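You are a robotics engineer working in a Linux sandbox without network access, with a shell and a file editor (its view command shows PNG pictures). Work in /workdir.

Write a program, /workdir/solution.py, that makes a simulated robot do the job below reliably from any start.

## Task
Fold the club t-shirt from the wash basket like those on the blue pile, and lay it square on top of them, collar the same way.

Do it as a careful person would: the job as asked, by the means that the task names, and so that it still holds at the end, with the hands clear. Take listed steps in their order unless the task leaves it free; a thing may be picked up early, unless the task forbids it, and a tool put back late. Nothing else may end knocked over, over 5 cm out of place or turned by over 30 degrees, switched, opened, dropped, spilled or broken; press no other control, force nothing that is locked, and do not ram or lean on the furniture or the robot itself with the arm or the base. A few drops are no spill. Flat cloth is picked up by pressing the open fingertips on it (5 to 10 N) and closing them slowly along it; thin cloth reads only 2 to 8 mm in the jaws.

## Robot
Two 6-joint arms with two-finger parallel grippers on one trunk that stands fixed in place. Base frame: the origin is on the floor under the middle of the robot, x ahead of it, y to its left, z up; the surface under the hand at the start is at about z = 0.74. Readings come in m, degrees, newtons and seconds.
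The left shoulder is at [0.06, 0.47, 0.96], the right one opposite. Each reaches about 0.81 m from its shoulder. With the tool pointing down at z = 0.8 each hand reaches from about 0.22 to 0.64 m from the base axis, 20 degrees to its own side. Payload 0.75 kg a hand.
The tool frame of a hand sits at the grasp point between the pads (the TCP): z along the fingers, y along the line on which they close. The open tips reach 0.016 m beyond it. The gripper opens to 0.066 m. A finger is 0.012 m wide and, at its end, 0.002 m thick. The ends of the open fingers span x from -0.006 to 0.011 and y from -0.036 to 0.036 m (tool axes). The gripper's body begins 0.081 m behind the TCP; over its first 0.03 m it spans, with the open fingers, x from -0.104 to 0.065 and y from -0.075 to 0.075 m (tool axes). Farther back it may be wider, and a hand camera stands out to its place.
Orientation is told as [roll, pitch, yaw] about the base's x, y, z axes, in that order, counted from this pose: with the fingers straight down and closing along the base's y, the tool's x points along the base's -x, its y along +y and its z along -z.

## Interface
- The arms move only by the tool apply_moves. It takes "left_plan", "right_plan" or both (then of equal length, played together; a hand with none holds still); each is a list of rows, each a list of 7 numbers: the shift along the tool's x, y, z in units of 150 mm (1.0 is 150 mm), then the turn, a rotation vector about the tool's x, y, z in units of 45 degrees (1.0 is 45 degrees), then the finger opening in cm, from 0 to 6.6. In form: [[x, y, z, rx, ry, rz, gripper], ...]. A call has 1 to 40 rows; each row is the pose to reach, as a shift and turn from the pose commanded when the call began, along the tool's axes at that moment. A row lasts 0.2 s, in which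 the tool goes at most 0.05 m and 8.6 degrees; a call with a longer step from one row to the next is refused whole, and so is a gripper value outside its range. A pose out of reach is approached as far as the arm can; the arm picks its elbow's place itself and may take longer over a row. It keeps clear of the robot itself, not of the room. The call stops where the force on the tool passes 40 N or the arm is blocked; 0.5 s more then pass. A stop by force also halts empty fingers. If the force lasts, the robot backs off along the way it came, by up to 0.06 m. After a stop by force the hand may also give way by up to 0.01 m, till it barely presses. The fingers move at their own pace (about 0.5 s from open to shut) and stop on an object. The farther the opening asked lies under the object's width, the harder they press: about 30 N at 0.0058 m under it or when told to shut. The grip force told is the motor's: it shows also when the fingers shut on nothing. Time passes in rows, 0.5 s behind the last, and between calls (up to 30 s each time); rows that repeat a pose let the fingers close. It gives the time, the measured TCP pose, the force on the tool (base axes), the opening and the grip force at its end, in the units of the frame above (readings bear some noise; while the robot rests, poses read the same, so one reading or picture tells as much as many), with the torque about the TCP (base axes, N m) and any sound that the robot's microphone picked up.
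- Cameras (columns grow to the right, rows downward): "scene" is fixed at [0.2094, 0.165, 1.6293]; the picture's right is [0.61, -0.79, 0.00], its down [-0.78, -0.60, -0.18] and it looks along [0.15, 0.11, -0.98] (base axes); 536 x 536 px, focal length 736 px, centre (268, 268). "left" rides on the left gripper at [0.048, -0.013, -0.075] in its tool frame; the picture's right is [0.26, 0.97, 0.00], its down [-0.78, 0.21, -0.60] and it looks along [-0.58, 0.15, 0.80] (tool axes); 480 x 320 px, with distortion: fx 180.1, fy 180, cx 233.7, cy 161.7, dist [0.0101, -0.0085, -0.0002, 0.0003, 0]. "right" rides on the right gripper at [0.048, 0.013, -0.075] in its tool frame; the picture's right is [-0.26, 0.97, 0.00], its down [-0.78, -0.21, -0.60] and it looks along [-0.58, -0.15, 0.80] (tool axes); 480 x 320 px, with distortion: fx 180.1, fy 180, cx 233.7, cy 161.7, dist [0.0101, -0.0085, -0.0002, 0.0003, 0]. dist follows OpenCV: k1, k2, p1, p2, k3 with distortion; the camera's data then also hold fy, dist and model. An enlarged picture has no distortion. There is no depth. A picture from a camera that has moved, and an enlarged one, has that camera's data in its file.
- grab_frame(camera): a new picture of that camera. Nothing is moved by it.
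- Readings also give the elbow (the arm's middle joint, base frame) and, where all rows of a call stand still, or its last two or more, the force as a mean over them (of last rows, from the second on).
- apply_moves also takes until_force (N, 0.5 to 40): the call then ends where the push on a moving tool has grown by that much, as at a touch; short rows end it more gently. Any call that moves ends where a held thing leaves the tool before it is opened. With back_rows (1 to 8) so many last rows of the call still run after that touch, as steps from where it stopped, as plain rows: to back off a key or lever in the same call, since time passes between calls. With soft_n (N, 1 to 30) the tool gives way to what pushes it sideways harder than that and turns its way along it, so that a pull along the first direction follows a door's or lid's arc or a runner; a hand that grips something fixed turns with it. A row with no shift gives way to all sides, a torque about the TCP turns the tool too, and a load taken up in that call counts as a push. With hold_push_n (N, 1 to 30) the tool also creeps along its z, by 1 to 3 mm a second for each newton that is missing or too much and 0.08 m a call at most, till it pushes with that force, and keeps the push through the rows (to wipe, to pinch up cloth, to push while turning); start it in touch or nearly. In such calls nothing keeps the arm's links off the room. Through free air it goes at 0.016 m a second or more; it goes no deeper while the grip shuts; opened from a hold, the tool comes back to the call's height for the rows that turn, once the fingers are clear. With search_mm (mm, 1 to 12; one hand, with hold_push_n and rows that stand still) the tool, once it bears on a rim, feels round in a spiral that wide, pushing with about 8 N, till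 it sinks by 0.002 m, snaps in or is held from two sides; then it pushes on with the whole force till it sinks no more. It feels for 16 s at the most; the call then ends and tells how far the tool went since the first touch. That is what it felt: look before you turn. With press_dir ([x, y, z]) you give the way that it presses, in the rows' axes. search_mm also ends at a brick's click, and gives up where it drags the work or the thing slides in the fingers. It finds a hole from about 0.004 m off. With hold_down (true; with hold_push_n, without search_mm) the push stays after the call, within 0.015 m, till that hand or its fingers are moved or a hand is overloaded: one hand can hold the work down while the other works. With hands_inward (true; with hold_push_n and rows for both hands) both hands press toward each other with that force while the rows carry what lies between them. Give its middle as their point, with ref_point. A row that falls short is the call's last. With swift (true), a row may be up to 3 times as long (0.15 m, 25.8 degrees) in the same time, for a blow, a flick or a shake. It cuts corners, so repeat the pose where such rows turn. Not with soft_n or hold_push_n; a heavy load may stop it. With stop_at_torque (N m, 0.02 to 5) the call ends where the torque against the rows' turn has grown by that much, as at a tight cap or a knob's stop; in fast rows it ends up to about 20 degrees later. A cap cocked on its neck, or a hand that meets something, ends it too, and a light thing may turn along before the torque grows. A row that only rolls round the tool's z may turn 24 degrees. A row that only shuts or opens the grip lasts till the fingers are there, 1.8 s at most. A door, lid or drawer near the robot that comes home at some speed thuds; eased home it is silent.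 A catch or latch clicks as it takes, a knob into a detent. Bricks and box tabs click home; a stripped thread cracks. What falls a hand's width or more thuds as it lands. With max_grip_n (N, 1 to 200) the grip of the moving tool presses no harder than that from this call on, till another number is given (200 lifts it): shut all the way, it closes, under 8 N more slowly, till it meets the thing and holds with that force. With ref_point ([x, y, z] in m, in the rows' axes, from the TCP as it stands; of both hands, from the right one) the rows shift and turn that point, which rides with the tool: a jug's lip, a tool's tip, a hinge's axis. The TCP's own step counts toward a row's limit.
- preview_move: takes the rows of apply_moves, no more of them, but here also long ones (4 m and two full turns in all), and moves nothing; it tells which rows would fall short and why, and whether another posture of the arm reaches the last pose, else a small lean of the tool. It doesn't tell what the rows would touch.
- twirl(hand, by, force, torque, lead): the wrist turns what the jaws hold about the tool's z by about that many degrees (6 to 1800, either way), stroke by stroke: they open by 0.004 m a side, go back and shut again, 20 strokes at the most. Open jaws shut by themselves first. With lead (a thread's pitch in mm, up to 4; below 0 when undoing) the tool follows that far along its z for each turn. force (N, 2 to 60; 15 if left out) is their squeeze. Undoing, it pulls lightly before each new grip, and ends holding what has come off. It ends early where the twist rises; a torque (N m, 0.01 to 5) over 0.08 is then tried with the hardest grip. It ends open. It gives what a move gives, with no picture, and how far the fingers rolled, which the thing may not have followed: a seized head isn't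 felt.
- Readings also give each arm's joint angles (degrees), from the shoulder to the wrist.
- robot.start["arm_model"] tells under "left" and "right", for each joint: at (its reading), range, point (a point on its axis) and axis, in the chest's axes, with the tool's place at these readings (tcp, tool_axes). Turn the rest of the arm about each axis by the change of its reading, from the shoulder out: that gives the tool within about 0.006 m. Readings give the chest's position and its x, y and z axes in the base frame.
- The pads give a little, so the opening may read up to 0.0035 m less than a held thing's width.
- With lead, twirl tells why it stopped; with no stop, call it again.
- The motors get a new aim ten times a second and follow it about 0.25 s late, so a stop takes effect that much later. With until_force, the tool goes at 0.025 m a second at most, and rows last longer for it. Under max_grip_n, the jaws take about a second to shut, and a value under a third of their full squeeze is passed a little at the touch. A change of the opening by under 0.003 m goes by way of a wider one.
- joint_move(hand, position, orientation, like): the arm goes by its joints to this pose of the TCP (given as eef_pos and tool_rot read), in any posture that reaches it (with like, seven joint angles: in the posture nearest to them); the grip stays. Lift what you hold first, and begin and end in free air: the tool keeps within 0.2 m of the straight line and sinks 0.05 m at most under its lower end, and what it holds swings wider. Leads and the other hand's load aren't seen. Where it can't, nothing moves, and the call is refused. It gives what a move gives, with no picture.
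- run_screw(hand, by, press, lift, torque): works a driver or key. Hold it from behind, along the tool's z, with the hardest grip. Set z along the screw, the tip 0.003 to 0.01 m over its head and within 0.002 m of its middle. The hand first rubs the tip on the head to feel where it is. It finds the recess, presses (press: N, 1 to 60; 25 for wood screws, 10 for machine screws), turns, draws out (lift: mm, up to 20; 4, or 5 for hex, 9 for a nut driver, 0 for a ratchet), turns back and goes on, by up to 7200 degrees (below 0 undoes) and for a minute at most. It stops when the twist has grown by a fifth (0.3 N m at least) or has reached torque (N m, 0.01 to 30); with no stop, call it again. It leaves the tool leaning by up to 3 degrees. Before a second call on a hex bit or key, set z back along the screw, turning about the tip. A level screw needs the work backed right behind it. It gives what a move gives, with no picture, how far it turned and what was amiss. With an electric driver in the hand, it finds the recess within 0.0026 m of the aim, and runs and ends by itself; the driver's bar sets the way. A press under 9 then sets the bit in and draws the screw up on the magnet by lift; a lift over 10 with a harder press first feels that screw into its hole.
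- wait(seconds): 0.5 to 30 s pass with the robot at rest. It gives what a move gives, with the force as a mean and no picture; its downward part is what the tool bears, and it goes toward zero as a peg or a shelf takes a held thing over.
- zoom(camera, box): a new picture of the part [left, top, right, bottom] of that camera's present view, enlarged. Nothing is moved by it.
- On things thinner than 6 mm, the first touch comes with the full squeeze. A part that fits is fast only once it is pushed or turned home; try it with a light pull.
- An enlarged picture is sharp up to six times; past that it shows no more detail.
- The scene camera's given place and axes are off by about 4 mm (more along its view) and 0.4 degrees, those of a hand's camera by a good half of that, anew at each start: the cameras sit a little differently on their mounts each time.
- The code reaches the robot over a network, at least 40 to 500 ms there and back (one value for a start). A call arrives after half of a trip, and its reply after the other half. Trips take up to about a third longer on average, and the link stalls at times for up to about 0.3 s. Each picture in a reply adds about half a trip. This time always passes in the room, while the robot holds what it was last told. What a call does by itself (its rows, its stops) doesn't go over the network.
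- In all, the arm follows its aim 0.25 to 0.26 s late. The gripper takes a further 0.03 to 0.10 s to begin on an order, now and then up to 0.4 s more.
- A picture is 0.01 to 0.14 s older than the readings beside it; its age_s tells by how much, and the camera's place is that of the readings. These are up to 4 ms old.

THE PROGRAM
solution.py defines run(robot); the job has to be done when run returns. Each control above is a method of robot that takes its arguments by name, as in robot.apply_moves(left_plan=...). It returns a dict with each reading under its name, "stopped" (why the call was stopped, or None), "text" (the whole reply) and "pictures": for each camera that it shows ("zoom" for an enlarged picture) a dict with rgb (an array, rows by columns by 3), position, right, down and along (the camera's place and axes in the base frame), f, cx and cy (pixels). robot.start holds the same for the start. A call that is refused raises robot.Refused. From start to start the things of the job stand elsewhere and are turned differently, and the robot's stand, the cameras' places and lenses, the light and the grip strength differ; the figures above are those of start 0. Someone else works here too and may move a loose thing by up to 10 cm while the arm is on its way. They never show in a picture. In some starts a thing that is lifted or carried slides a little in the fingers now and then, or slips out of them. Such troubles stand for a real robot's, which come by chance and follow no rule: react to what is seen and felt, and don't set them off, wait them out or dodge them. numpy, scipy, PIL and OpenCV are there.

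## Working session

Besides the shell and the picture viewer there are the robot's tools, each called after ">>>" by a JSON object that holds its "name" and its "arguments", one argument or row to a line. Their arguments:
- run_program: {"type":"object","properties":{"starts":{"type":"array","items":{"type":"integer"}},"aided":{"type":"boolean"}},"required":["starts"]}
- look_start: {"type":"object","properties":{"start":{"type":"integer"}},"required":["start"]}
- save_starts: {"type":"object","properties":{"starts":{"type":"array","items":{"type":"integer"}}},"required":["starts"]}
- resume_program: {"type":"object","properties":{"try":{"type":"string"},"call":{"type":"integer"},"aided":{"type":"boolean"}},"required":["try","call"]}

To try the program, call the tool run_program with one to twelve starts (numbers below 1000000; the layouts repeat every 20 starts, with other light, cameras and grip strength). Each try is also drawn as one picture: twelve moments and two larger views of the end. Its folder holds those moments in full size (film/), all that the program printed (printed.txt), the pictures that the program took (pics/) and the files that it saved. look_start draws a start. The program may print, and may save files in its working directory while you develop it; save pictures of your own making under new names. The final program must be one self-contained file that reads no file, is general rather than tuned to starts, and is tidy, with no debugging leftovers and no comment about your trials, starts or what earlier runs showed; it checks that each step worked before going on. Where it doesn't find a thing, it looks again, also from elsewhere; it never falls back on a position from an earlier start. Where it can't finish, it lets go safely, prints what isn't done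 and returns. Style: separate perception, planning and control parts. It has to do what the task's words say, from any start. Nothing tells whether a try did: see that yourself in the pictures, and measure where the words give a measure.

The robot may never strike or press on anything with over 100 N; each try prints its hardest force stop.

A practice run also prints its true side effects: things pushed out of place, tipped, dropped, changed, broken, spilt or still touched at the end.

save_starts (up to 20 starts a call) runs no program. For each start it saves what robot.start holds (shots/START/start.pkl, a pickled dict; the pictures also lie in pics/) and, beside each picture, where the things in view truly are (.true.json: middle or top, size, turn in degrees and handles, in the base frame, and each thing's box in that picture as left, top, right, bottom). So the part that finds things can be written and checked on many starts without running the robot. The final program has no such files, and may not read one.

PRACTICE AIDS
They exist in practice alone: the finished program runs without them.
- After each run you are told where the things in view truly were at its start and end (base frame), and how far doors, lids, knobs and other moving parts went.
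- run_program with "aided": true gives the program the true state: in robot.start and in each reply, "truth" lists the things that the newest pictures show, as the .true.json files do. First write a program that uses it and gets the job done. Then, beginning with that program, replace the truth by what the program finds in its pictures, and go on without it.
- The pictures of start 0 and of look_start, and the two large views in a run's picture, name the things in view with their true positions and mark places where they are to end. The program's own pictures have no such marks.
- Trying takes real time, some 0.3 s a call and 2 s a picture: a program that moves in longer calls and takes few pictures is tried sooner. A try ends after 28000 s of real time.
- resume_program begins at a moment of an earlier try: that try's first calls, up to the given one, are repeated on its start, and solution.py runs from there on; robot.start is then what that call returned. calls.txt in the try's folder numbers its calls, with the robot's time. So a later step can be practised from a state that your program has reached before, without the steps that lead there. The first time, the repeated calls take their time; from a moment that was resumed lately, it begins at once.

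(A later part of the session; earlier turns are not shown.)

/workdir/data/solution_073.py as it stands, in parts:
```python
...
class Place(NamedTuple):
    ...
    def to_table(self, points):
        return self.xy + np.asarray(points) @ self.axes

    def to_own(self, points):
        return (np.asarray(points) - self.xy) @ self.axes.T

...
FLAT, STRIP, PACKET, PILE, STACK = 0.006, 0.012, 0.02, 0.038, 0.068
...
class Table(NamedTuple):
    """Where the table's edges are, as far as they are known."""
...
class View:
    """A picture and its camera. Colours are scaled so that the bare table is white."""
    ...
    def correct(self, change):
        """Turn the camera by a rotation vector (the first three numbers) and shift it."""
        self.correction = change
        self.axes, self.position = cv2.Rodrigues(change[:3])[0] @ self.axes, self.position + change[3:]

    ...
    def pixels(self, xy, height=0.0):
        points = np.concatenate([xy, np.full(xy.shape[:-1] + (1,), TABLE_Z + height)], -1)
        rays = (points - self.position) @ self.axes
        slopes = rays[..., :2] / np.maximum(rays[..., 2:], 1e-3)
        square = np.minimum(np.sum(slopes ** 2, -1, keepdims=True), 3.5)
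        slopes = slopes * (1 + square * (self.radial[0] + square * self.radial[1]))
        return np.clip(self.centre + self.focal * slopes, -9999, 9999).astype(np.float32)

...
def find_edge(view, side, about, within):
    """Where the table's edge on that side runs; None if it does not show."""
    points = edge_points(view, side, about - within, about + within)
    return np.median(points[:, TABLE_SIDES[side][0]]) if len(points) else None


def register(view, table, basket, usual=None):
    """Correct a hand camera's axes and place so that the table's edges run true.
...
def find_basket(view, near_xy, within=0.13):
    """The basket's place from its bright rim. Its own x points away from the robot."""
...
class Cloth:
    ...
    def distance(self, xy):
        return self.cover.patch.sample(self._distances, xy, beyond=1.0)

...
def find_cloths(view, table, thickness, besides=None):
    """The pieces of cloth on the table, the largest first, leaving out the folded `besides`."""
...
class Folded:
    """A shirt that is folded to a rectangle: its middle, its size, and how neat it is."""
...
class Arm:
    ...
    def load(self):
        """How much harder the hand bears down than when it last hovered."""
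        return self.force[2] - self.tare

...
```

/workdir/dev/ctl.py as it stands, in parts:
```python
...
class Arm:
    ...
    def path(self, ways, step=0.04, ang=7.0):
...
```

View /tmp/fin.png

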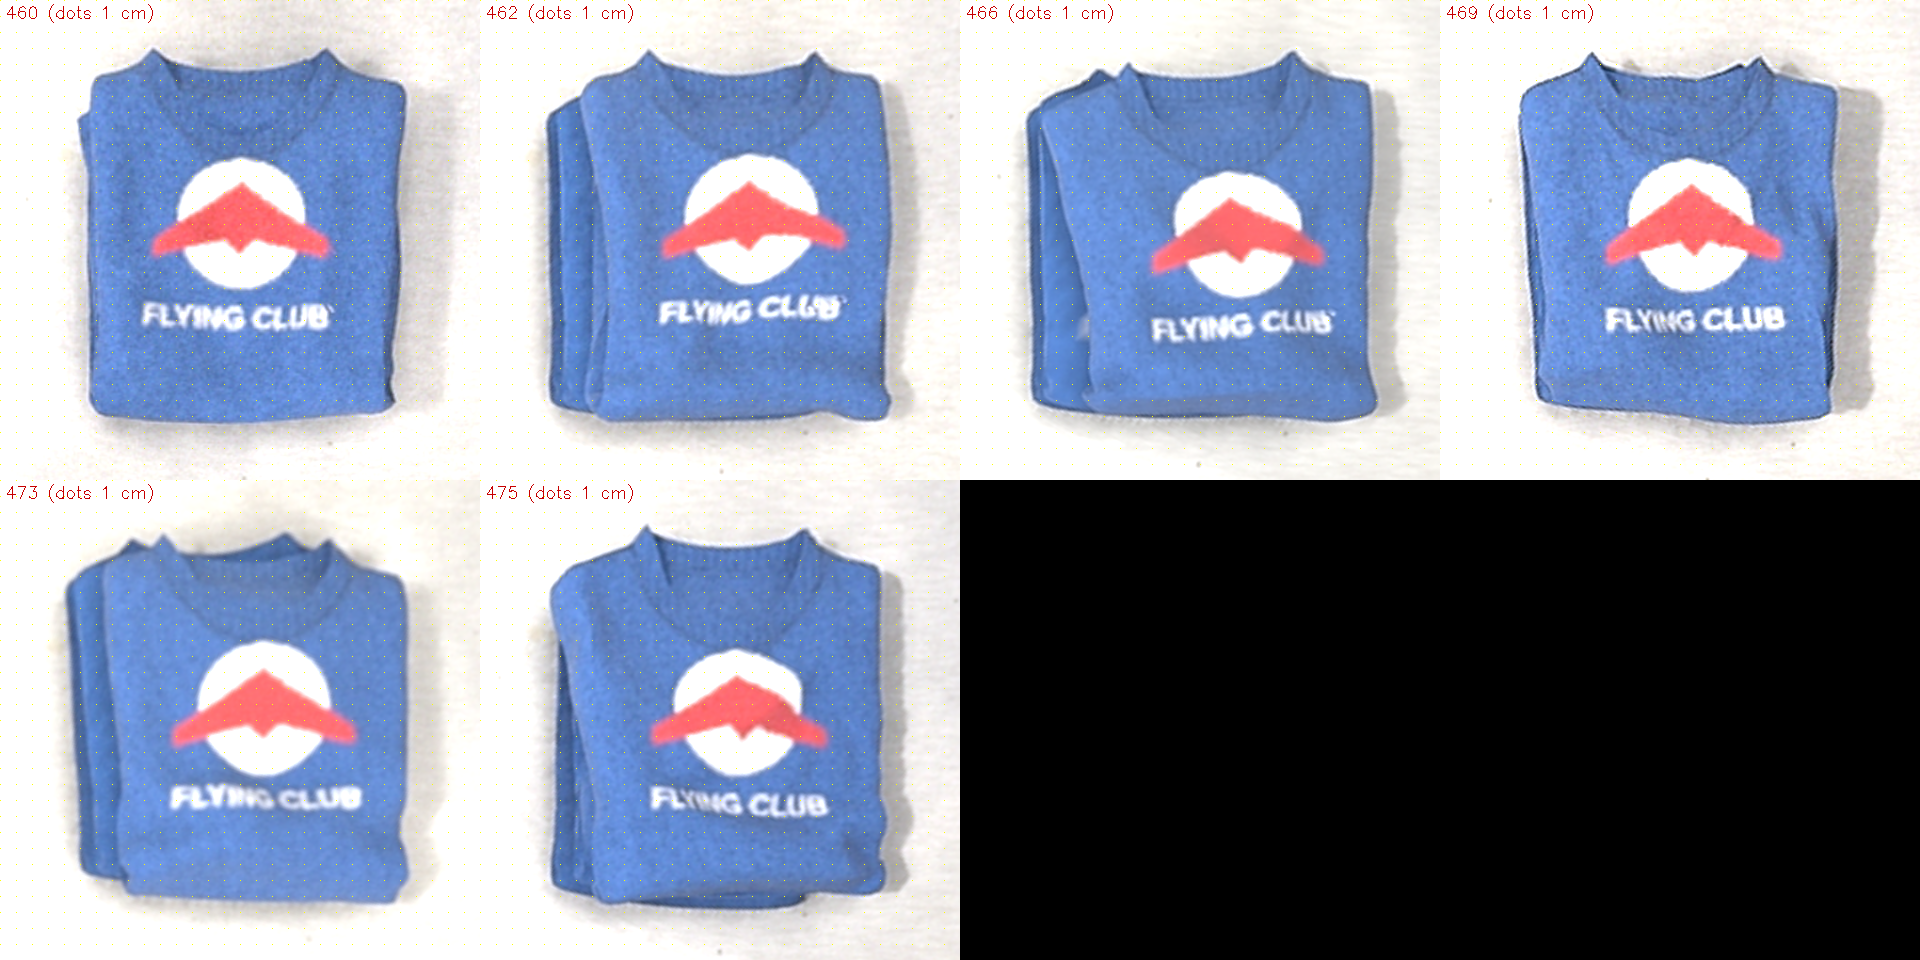

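>>> {"name": "run_program", "arguments": {
  "starts": [481,487,494,499]
}}

```text
start 481: the program ran to its end; ended at 548 s after 363 calls; force stops 0; side effects: none; picture: runs/075_start481/film.png
truly, at the start (base frame, m): blue club t-shirt middle [0.445, 0.147, 0.776], its own corners (two of the hem, then the upper outer ends) [[0.407, 0.127, 0.746], [0.441, 0.176, 0.745], [0.453, 0.238, 0.745], [0.46, 0.087, 0.745]], the middle of its top edge [0.483, 0.198, 0.769], 20% lying open; wash basket middle [0.437, 0.152, 0.77], turned -115.0 degrees
truly, at the end (base frame, m): blue club t-shirt middle [0.369, -0.639, 0.795], its own corners (two of the hem, then the upper outer ends) [[0.45, -0.625, 0.79], [0.458, -0.656, 0.792], [0.407, -0.587, 0.796], [0.416, -0.686, 0.793]], the middle of its top edge [0.474, -0.639, 0.788], 26% lying open
truly, parts that move: top tool cabinet drawer slides from 0 (shut) to 375 (open) mm: 0 at the start, 0 to 0 on the way, 0 at the end; second tool cabinet drawer slides from 0 (shut) to 375 (open) mm: 0 at the start, 0 to 0 on the way, 0 at the end; third tool cabinet drawer slides from 0 (shut) to 375 (open) mm: 0 at the start, 0 to 0 on the way, 0 at the end

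start 487: the program ran to its end; ended at 607 s after 442 calls; force stops 0; side effects: none; picture: runs/075_start487/film.png
truly, at the start (base frame, m): blue club t-shirt middle [0.439, -0.087, 0.776], its own corners (two of the hem, then the upper outer ends) [[0.404, -0.111, 0.746], [0.431, -0.059, 0.745], [0.433, 0.005, 0.745], [0.462, -0.143, 0.745]], the middle of its top edge [0.469, -0.03, 0.769], 20% lying open; wash basket middle [0.43, -0.083, 0.77], turned -106.0 degrees
truly, at the end (base frame, m): blue club t-shirt middle [0.434, -0.898, 0.793], its own corners (two of the hem, then the upper outer ends) [[0.505, -0.88, 0.789], [0.503, -0.925, 0.79], [0.483, -0.852, 0.796], [0.495, -0.947, 0.794]], the middle of its top edge [0.548, -0.878, 0.783], 29% lying open
truly, parts that move: top tool cabinet drawer slides from 0 (shut) to 375 (open) mm: 0 at the start, 0 to 0 on the way, 0 at the end; second tool cabinet drawer slides from 0 (shut) to 375 (open) mm: 0 at the start, 0 to 0 on the way, 0 at the end
spread: a pinch came up empty

start 494: the program ran to its end; ended at 539 s after 377 calls; force stops 0; side effects: none; picture: runs/075_start494/film.png
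truly, at the start (base frame, m): blue club t-shirt middle [0.421, -0.035, 0.776], its own corners (two of the hem, then the upper outer ends) [[0.4, -0.072, 0.746], [0.402, -0.013, 0.745], [0.378, 0.046, 0.745], [0.466, -0.077, 0.745]], the middle of its top edge [0.425, 0.029, 0.769], 20% lying open; wash basket middle [0.411, -0.035, 0.77], turned -82.0 degrees
truly, at the end (base frame, m): blue club t-shirt middle [0.377, -0.824, 0.793], its own corners (two of the hem, then the upper outer ends) [[0.478, -0.8, 0.792], [0.471, -0.859, 0.79], [0.412, -0.77, 0.796], [0.418, -0.872, 0.791]], the middle of its top edge [0.48, -0.819, 0.791], 27% lying open
truly, parts that move: top tool cabinet drawer slides from 0 (shut) to 375 (open) mm: 0 at the start, 0 to 0 on the way, 0 at the end

start 499: the program ran to its end; ended at 689 s after 482 calls; force stops 1, the hardest at 40 N; side effects: none; picture: runs/075_start499/film.png
truly, at the start (base frame, m): blue club t-shirt middle [0.467, 0.067, 0.776], its own corners (two of the hem, then the upper outer ends) [[0.427, 0.054, 0.746], [0.468, 0.096, 0.745], [0.489, 0.156, 0.745], [0.472, 0.006, 0.745]], the middle of its top edge [0.513, 0.112, 0.769], 20% lying open; wash basket middle [0.46, 0.073, 0.77], turned -124.0 degrees
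truly, at the end (base frame, m): blue club t-shirt middle [0.443, -0.693, 0.793], its own corners (two of the hem, then the upper outer ends) [[0.525, -0.685, 0.791], [0.517, -0.729, 0.791], [0.484, -0.634, 0.797], [0.495, -0.747, 0.793]], the middle of its top edge [0.561, -0.68, 0.782], 28% lying open
truly, parts that move: top tool cabinet drawer slides from 0 (shut) to 375 (open) mm: 0 at the start, 0 to 0 on the way, 0 at the end; second tool cabinet drawer slides from 0 (shut) to 375 (open) mm: 0 at the start, 0 to 0 on the way, 0 at the end
return_basket: stopped in row 4 (right hand): the force on the tool passed its limit at 40 N (the re
```

```bash
cd /workdir && cp /tmp/fin.png /tmp/fin074.png; cmp solution.py data/solution_074.py && python3 -W ignore dev/fin.py 075; python3 -W ignore dev/fin3.py 075; cat dev/fin.py; for s in 481 487 494 499; do echo == $s; cat runs/075_start$s/printed.txt; done; ls runs/074_start466 runs/074_start466/film; ls runs/074_start466/pics | tail -20
```

```text
481 pile L0.223 W0.179 | top L0.210 W0.184 ext [0.212 0.19 ] bulge 0.003 dent 0.007 em [-2. -1.] -3 wr 0.0 moved [ 1. -2.] yaw -1.9 cam [ 0.28 -0.5   1.54]
487 pile L0.224 W0.179 | top L0.224 W0.182 ext [0.225 0.191] bulge 0.006 dent 0.013 em [10.  5.] -4 wr 0.2 moved [23. -6.] yaw 5.4 cam [ 0.24 -0.58  1.56]
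494 pile L0.223 W0.177 | top L0.209 W0.184 ext [0.21  0.192] bulge 0.005 dent 0.008 em [-2.  1.] -2 wr 0.8 moved [ 8. 15.] yaw -0.2 cam [ 0.25 -0.56  1.54]
499 pile L0.224 W0.179 | top L0.227 W0.183 ext [0.23  0.186] bulge 0.003 dent 0.008 em [15.  4.] -1 wr 0.0 moved [19. -9.] yaw 3.1 cam [ 0.27 -0.51  1.55]
075_start481 pile tip-edge 224 neck-edge 212 | top tip-edge 218 neck-edge 206 extreme 222 | own L 210 pileL 223
075_start487 pile tip-edge 227 neck-edge 216 | top tip-edge 237 neck-edge 221 extreme 238 | own L 224 pileL 224
075_start494 pile tip-edge 224 neck-edge 213 | top tip-edge 220 neck-edge 209 extreme 220 | own L 209 pileL 223
075_start499 pile tip-edge 226 neck-edge 215 | top tip-edge 242 neck-edge 234 extreme 242 | own L 227 pileL 224
import sys,os,glob,json; sys.path.insert(0,'/workdir/data')
from solution_073 import *
from PIL import Image
def pic(f):
    d=dict(json.load(open(f[:-4]+'.json'))); d['rgb']=np.array(Image.open(f).convert('RGB')); return d
num=lambda f:int(os.path.basename(f).split('_')[0])
tiles=[]
for r in sorted(glob.glob('/workdir/runs/'+sys.argv[1]+'_*')):
    fs=sorted(glob.glob(r+'/pics/*.png'),key=num)
    sc=View(pic([f for f in fs if 'scene' in f][1])); near=find_edge(sc,'near',.25,.2); b=find_basket(sc,np.array([near+.25,0]),.4)
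    left=find_edge(sc,'left',b.xy[1]+.37,.25); T=Table(near,left)
    zs=[f for f in fs if 'zoom' in f]
    def load(z,basket):
        w=[f for f in fs if f.endswith('right.png') and num(f)<num(z)][-1]
        v=View(pic(w),'right',6.6)
        try: register(v,T,basket)
        except Setback: register(v,T,basket,np.zeros(3))
        c=View(pic(z),'right',6.6); c.correct(v.correction); return c
    def meas(c,th):
        cl=min(find_cloths(c,T,th),key=lambda k:k.distance(np.array([near+.2,left-.98]))); return Folded(cl,0)
    p=meas(load(zs[0],b),PILE); c=load(zs[-1],b); t=meas(c,STACK)
    pts=t.place.to_own(t.cloth.edge.points)
    print(r[-3:],'pile L%.3f W%.3f'%(p.long,p.wide),'| top L%.3f W%.3f'%(t.long,t.wide),'ext',np.ptp(pts,axis=0).round(3),'bulge %.3f dent %.3f'%(t.bulge,t.dent),'em',((t.emblem.xy-EMBLEM)*1000).round(),round(t.emblem.yaw),'wr %.1f'%(t.wrinkled*1e4),'moved',((t.place.xy-p.place.xy)*1000).round(),'yaw %.1f'%(t.place.yaw-p.place.yaw),'cam',c.position.round(2))
    g=(np.indices((480,480)).transpose(1,2,0)-240)*-0.000625
    img=cv2.remap(c.colour,c.pixels(t.place.to_table(g),0.05),None,cv2.INTER_CUBIC)
    img=np.uint8(np.clip(np.clip(img,0,9)**0.8*300,0,255)).copy()
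    for k in range(0,480,16):
        for m in range(0,480,16): img[k,m]=(255,255,0)
    cv2.putText(img,r[-3:]+' (dots 1 cm)',(5,18),0,.55,(200,0,0),1); tiles.append(img)
while len(tiles)%4: tiles.append(tiles[0]*0)
Image.fromarray(np.vstack([np.hstack(tiles[i:i+4]) for i in range(0,len(tiles),4)])).save('/tmp/fin.png')
== 481
== 487
spread: a pinch came up empty
== 494
== 499
return_basket: stopped in row 4 (right hand): the force on the tool passed its limit at 40 N (the re
runs/074_start466:
calls.txt
film
film.png
pics
printed.txt
solution.py

runs/074_start466/film:
00_0s.png
01_27s.png
02_65s.png
03_108s.png
04_162s.png
05_227s.png
06_287s.png
07_400s.png
08_557s.png
09_686s.png
10_803s.png
11_937s.png
647_right.json
647_right.png
648_left.json
648_left.png
651_right.json
651_right.png
653_right.json
653_right.png
654_zoom.json
654_zoom.png
657_right.json
657_right.png
665_right.json
665_right.png
673_right.json
673_right.png
676_right.json
676_right.png
677_zoom.json
677_zoom.png
```

View /tmp/fin.png

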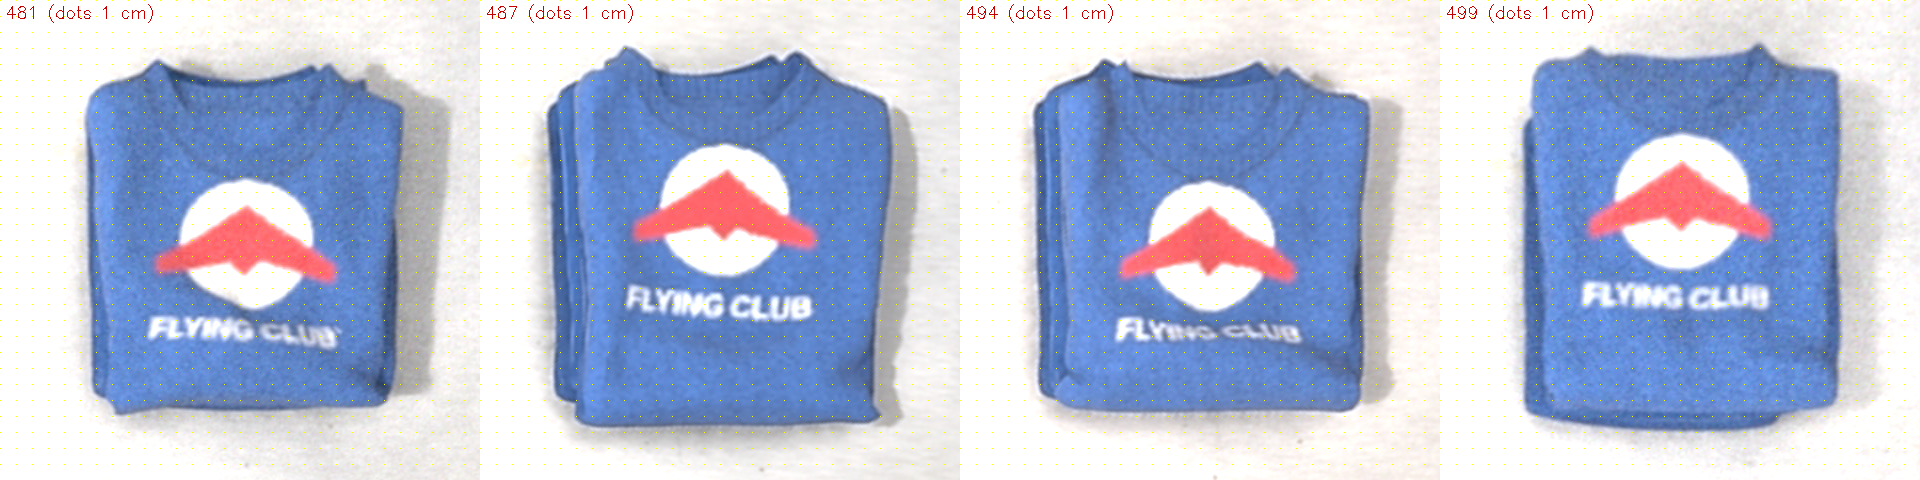

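```bash
cd /workdir && cat > dev/fin4.py <<'EOF'
import sys,os,glob,json; sys.path.insert(0,'/workdir/data')
from solution_073 import *
from PIL import Image
def pic(f):
    d=dict(json.load(open(f[:-4]+'.json'))); d['rgb']=np.array(Image.open(f).convert('RGB')); return d
num=lambda f:int(os.path.basename(f).split('_')[0])
tiles=[]
for name in ['074_start462','074_start466','074_start473','074_start475','075_start487','075_start499']:
    r='/workdir/runs/'+name
    fs=sorted(glob.glob(r+'/pics/*.png'),key=num)
    sc=View(pic([f for f in fs if 'scene' in f][1])); near=find_edge(sc,'near',.25,.2); b=find_basket(sc,np.array([near+.25,0]),.4)
    left=find_edge(sc,'left',b.xy[1]+.37,.25); T=Table(near,left)
    z=[f for f in fs if 'zoom' in f][-1]
    w=[f for f in fs if f.endswith('right.png') and num(f)<num(z)][-1]
    v=View(pic(w),'right',6.6)
    try: register(v,T,b)
    except Setback: register(v,T,b,np.zeros(3))
    c=View(pic(z),'right',6.6); c.correct(v.correction)
    t=Folded(min(find_cloths(c,T,STACK),key=lambda k:k.distance(np.array([near+.2,left-.98]))),0)
    g=(np.indices((600,600)).transpose(1,2,0)-300)*-0.0005
    img=cv2.remap(c.colour,c.pixels(t.place.to_table(g),0.05),None,cv2.INTER_CUBIC)
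    img=np.uint8(np.clip(np.clip(img,0,9)**0.8*300,0,255)).copy()
    for k in range(0,600,20):
        for m in range(0,600,20): img[k,m]=(255,255,0)
    cam=t.place.to_own(c.position[None,:2])[0]; H=c.position[2]-0.74
    out=[]
    for h in (0.007,0.033):
        s=(0.05-h)/(H-h)
        out.append('h%.3f: left edge looks %.1f mm farther out, fold edge %.1f mm'%(h,(cam[1]-0.09)*s*1000,-(cam[0]+0.11)*s*1000))
    print(name,'PILE',PILE,'STACK',STACK,' | '.join(out))
    cv2.putText(img,name[-3:]+' (dots 1 cm, 2 px/mm)',(5,18),0,.55,(200,0,0),1); tiles.append(img)
Image.fromarray(np.vstack([np.hstack(tiles[i:i+3]) for i in (0,3)])).save('/tmp/fin4.png')
EOF
timeout 200 python3 -W ignore dev/fin4.py
```

```text
074_start462 PILE 0.038 STACK 0.068 h0.007: left edge looks 11.3 mm farther out, fold edge 4.7 mm | h0.033: left edge looks 4.6 mm farther out, fold edge 1.9 mm
074_start466 PILE 0.038 STACK 0.068 h0.007: left edge looks 9.7 mm farther out, fold edge 2.2 mm | h0.033: left edge looks 4.0 mm farther out, fold edge 0.9 mm
074_start473 PILE 0.038 STACK 0.068 h0.007: left edge looks 8.5 mm farther out, fold edge 3.5 mm | h0.033: left edge looks 3.5 mm farther out, fold edge 1.4 mm
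074_start475 PILE 0.038 STACK 0.068 h0.007: left edge looks 11.5 mm farther out, fold edge 3.9 mm | h0.033: left edge looks 4.7 mm farther out, fold edge 1.6 mm
075_start487 PILE 0.038 STACK 0.068 h0.007: left edge looks 13.0 mm farther out, fold edge 3.4 mm | h0.033: left edge looks 5.3 mm farther out, fold edge 1.4 mm
075_start499 PILE 0.038 STACK 0.068 h0.007: left edge looks 5.7 mm farther out, fold edge 3.0 mm | h0.033: left edge looks 2.3 mm farther out, fold edge 1.2 mm
```

View /tmp/fin4.png

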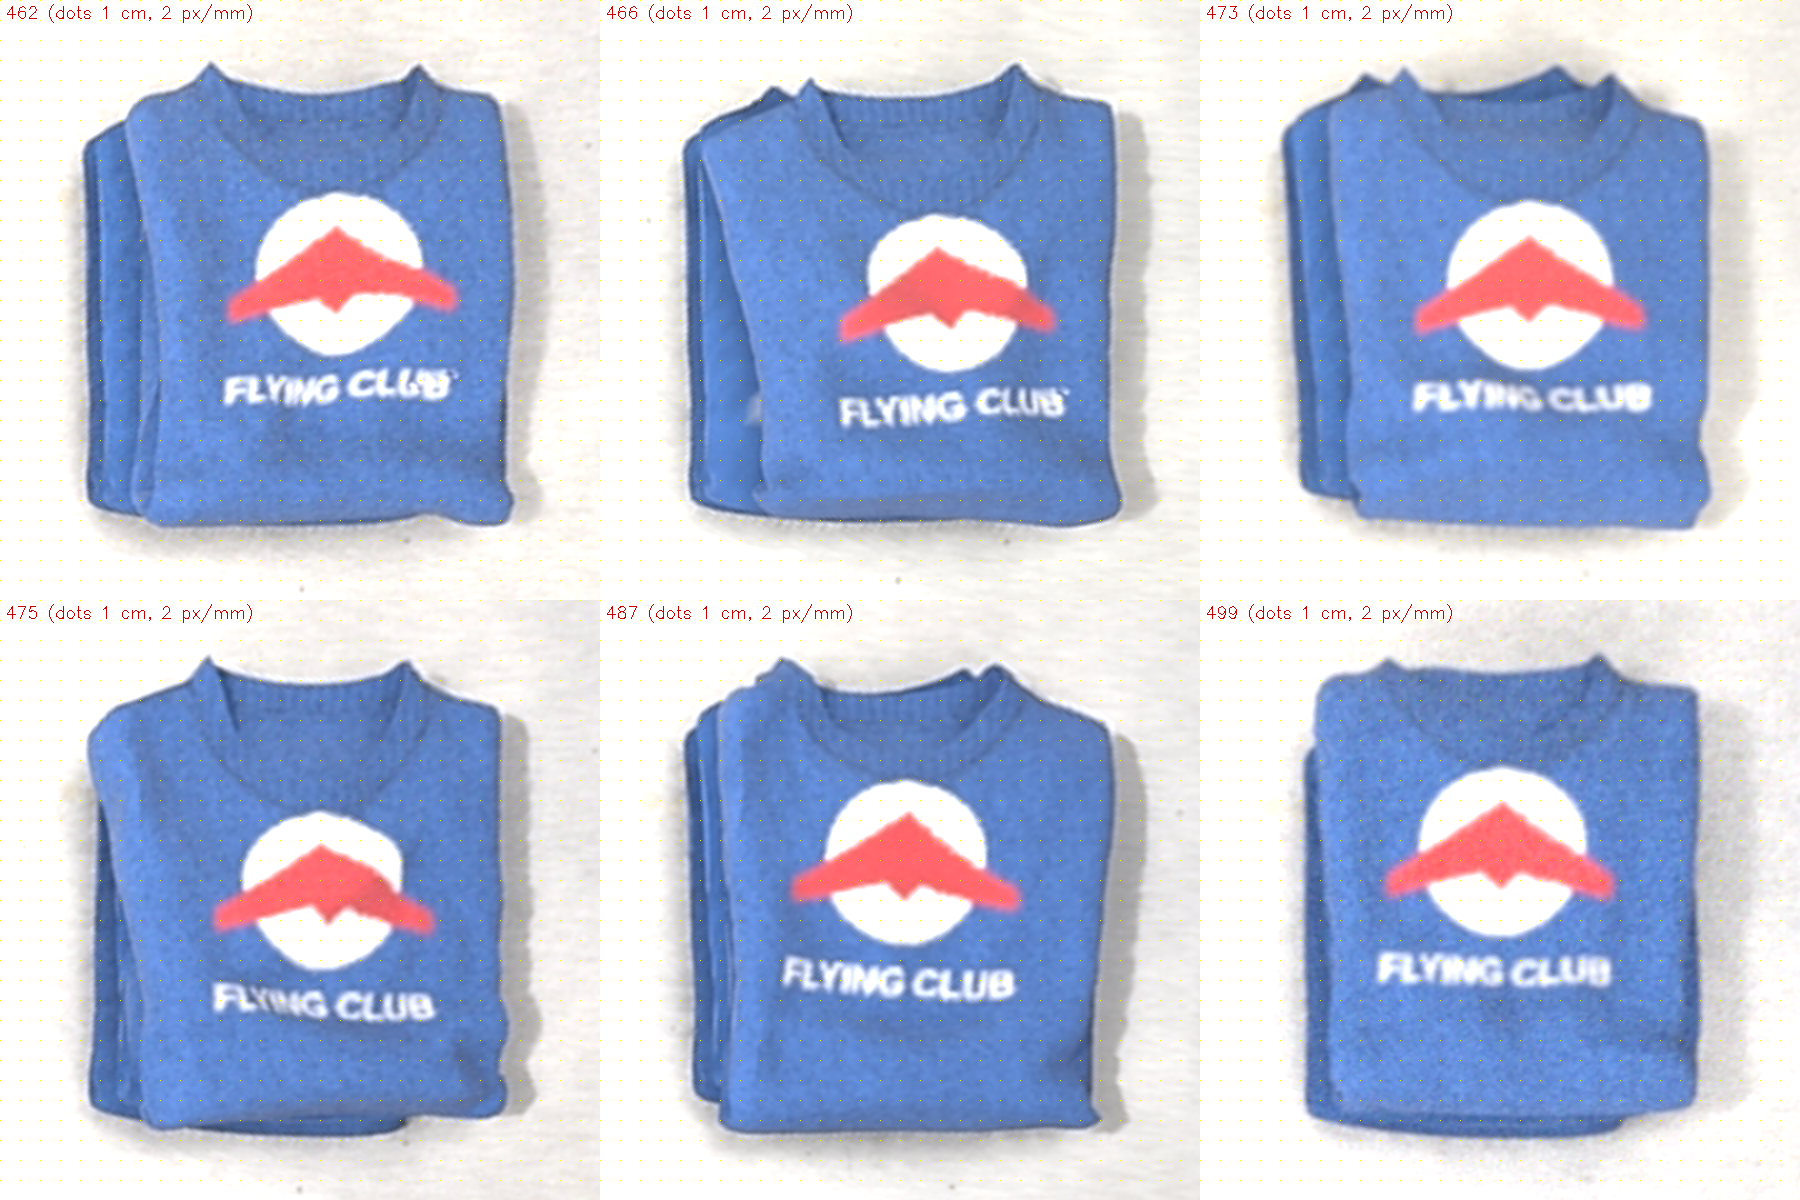

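View /workdir/runs/075_start499/film.png

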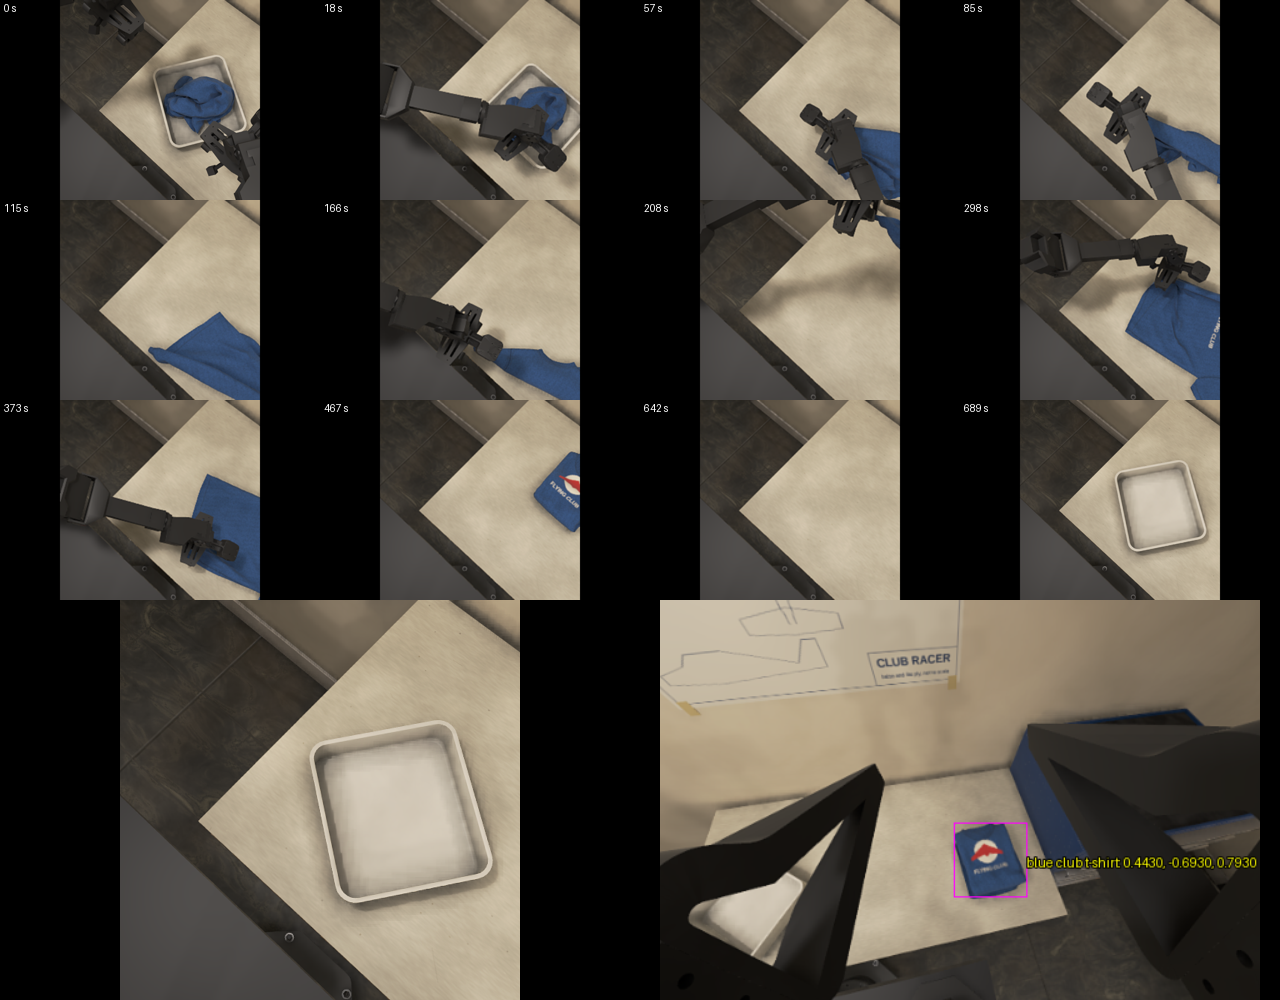

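```bash
cd /workdir && for d in runs/074_* runs/075_*; do echo "== $d"; cat $d/printed.txt; cmp $d/solution.py solution.py; done; grep -nE "open\(|pickle|truth|imwrite|\.save\(" solution.py | head
```

```text
== runs/074_start460
== runs/074_start462
== runs/074_start466
== runs/074_start469
spread: a pose was out of reach
spread: a pose was out of reach
spread: a pinch came up empty
fetch_pile: the fingers rode up on the pile
looking: the table's edges are not in sight
looking: the table's edges are not in sight
inspect: the shirt clung to a finger
fetch_pile: the fingers rode up on the pile
== runs/074_start473
== runs/074_start475
spread: a pinch came up empty
spread: a pinch came up empty
return_pile: stopped in row 2 (left hand): the force on the tool passed its limit at 40 N (the readi
== runs/075_start481
== runs/075_start487
spread: a pinch came up empty
== runs/075_start494
== runs/075_start499
return_basket: stopped in row 4 (right hand): the force on the tool passed its limit at 40 N (the re
```

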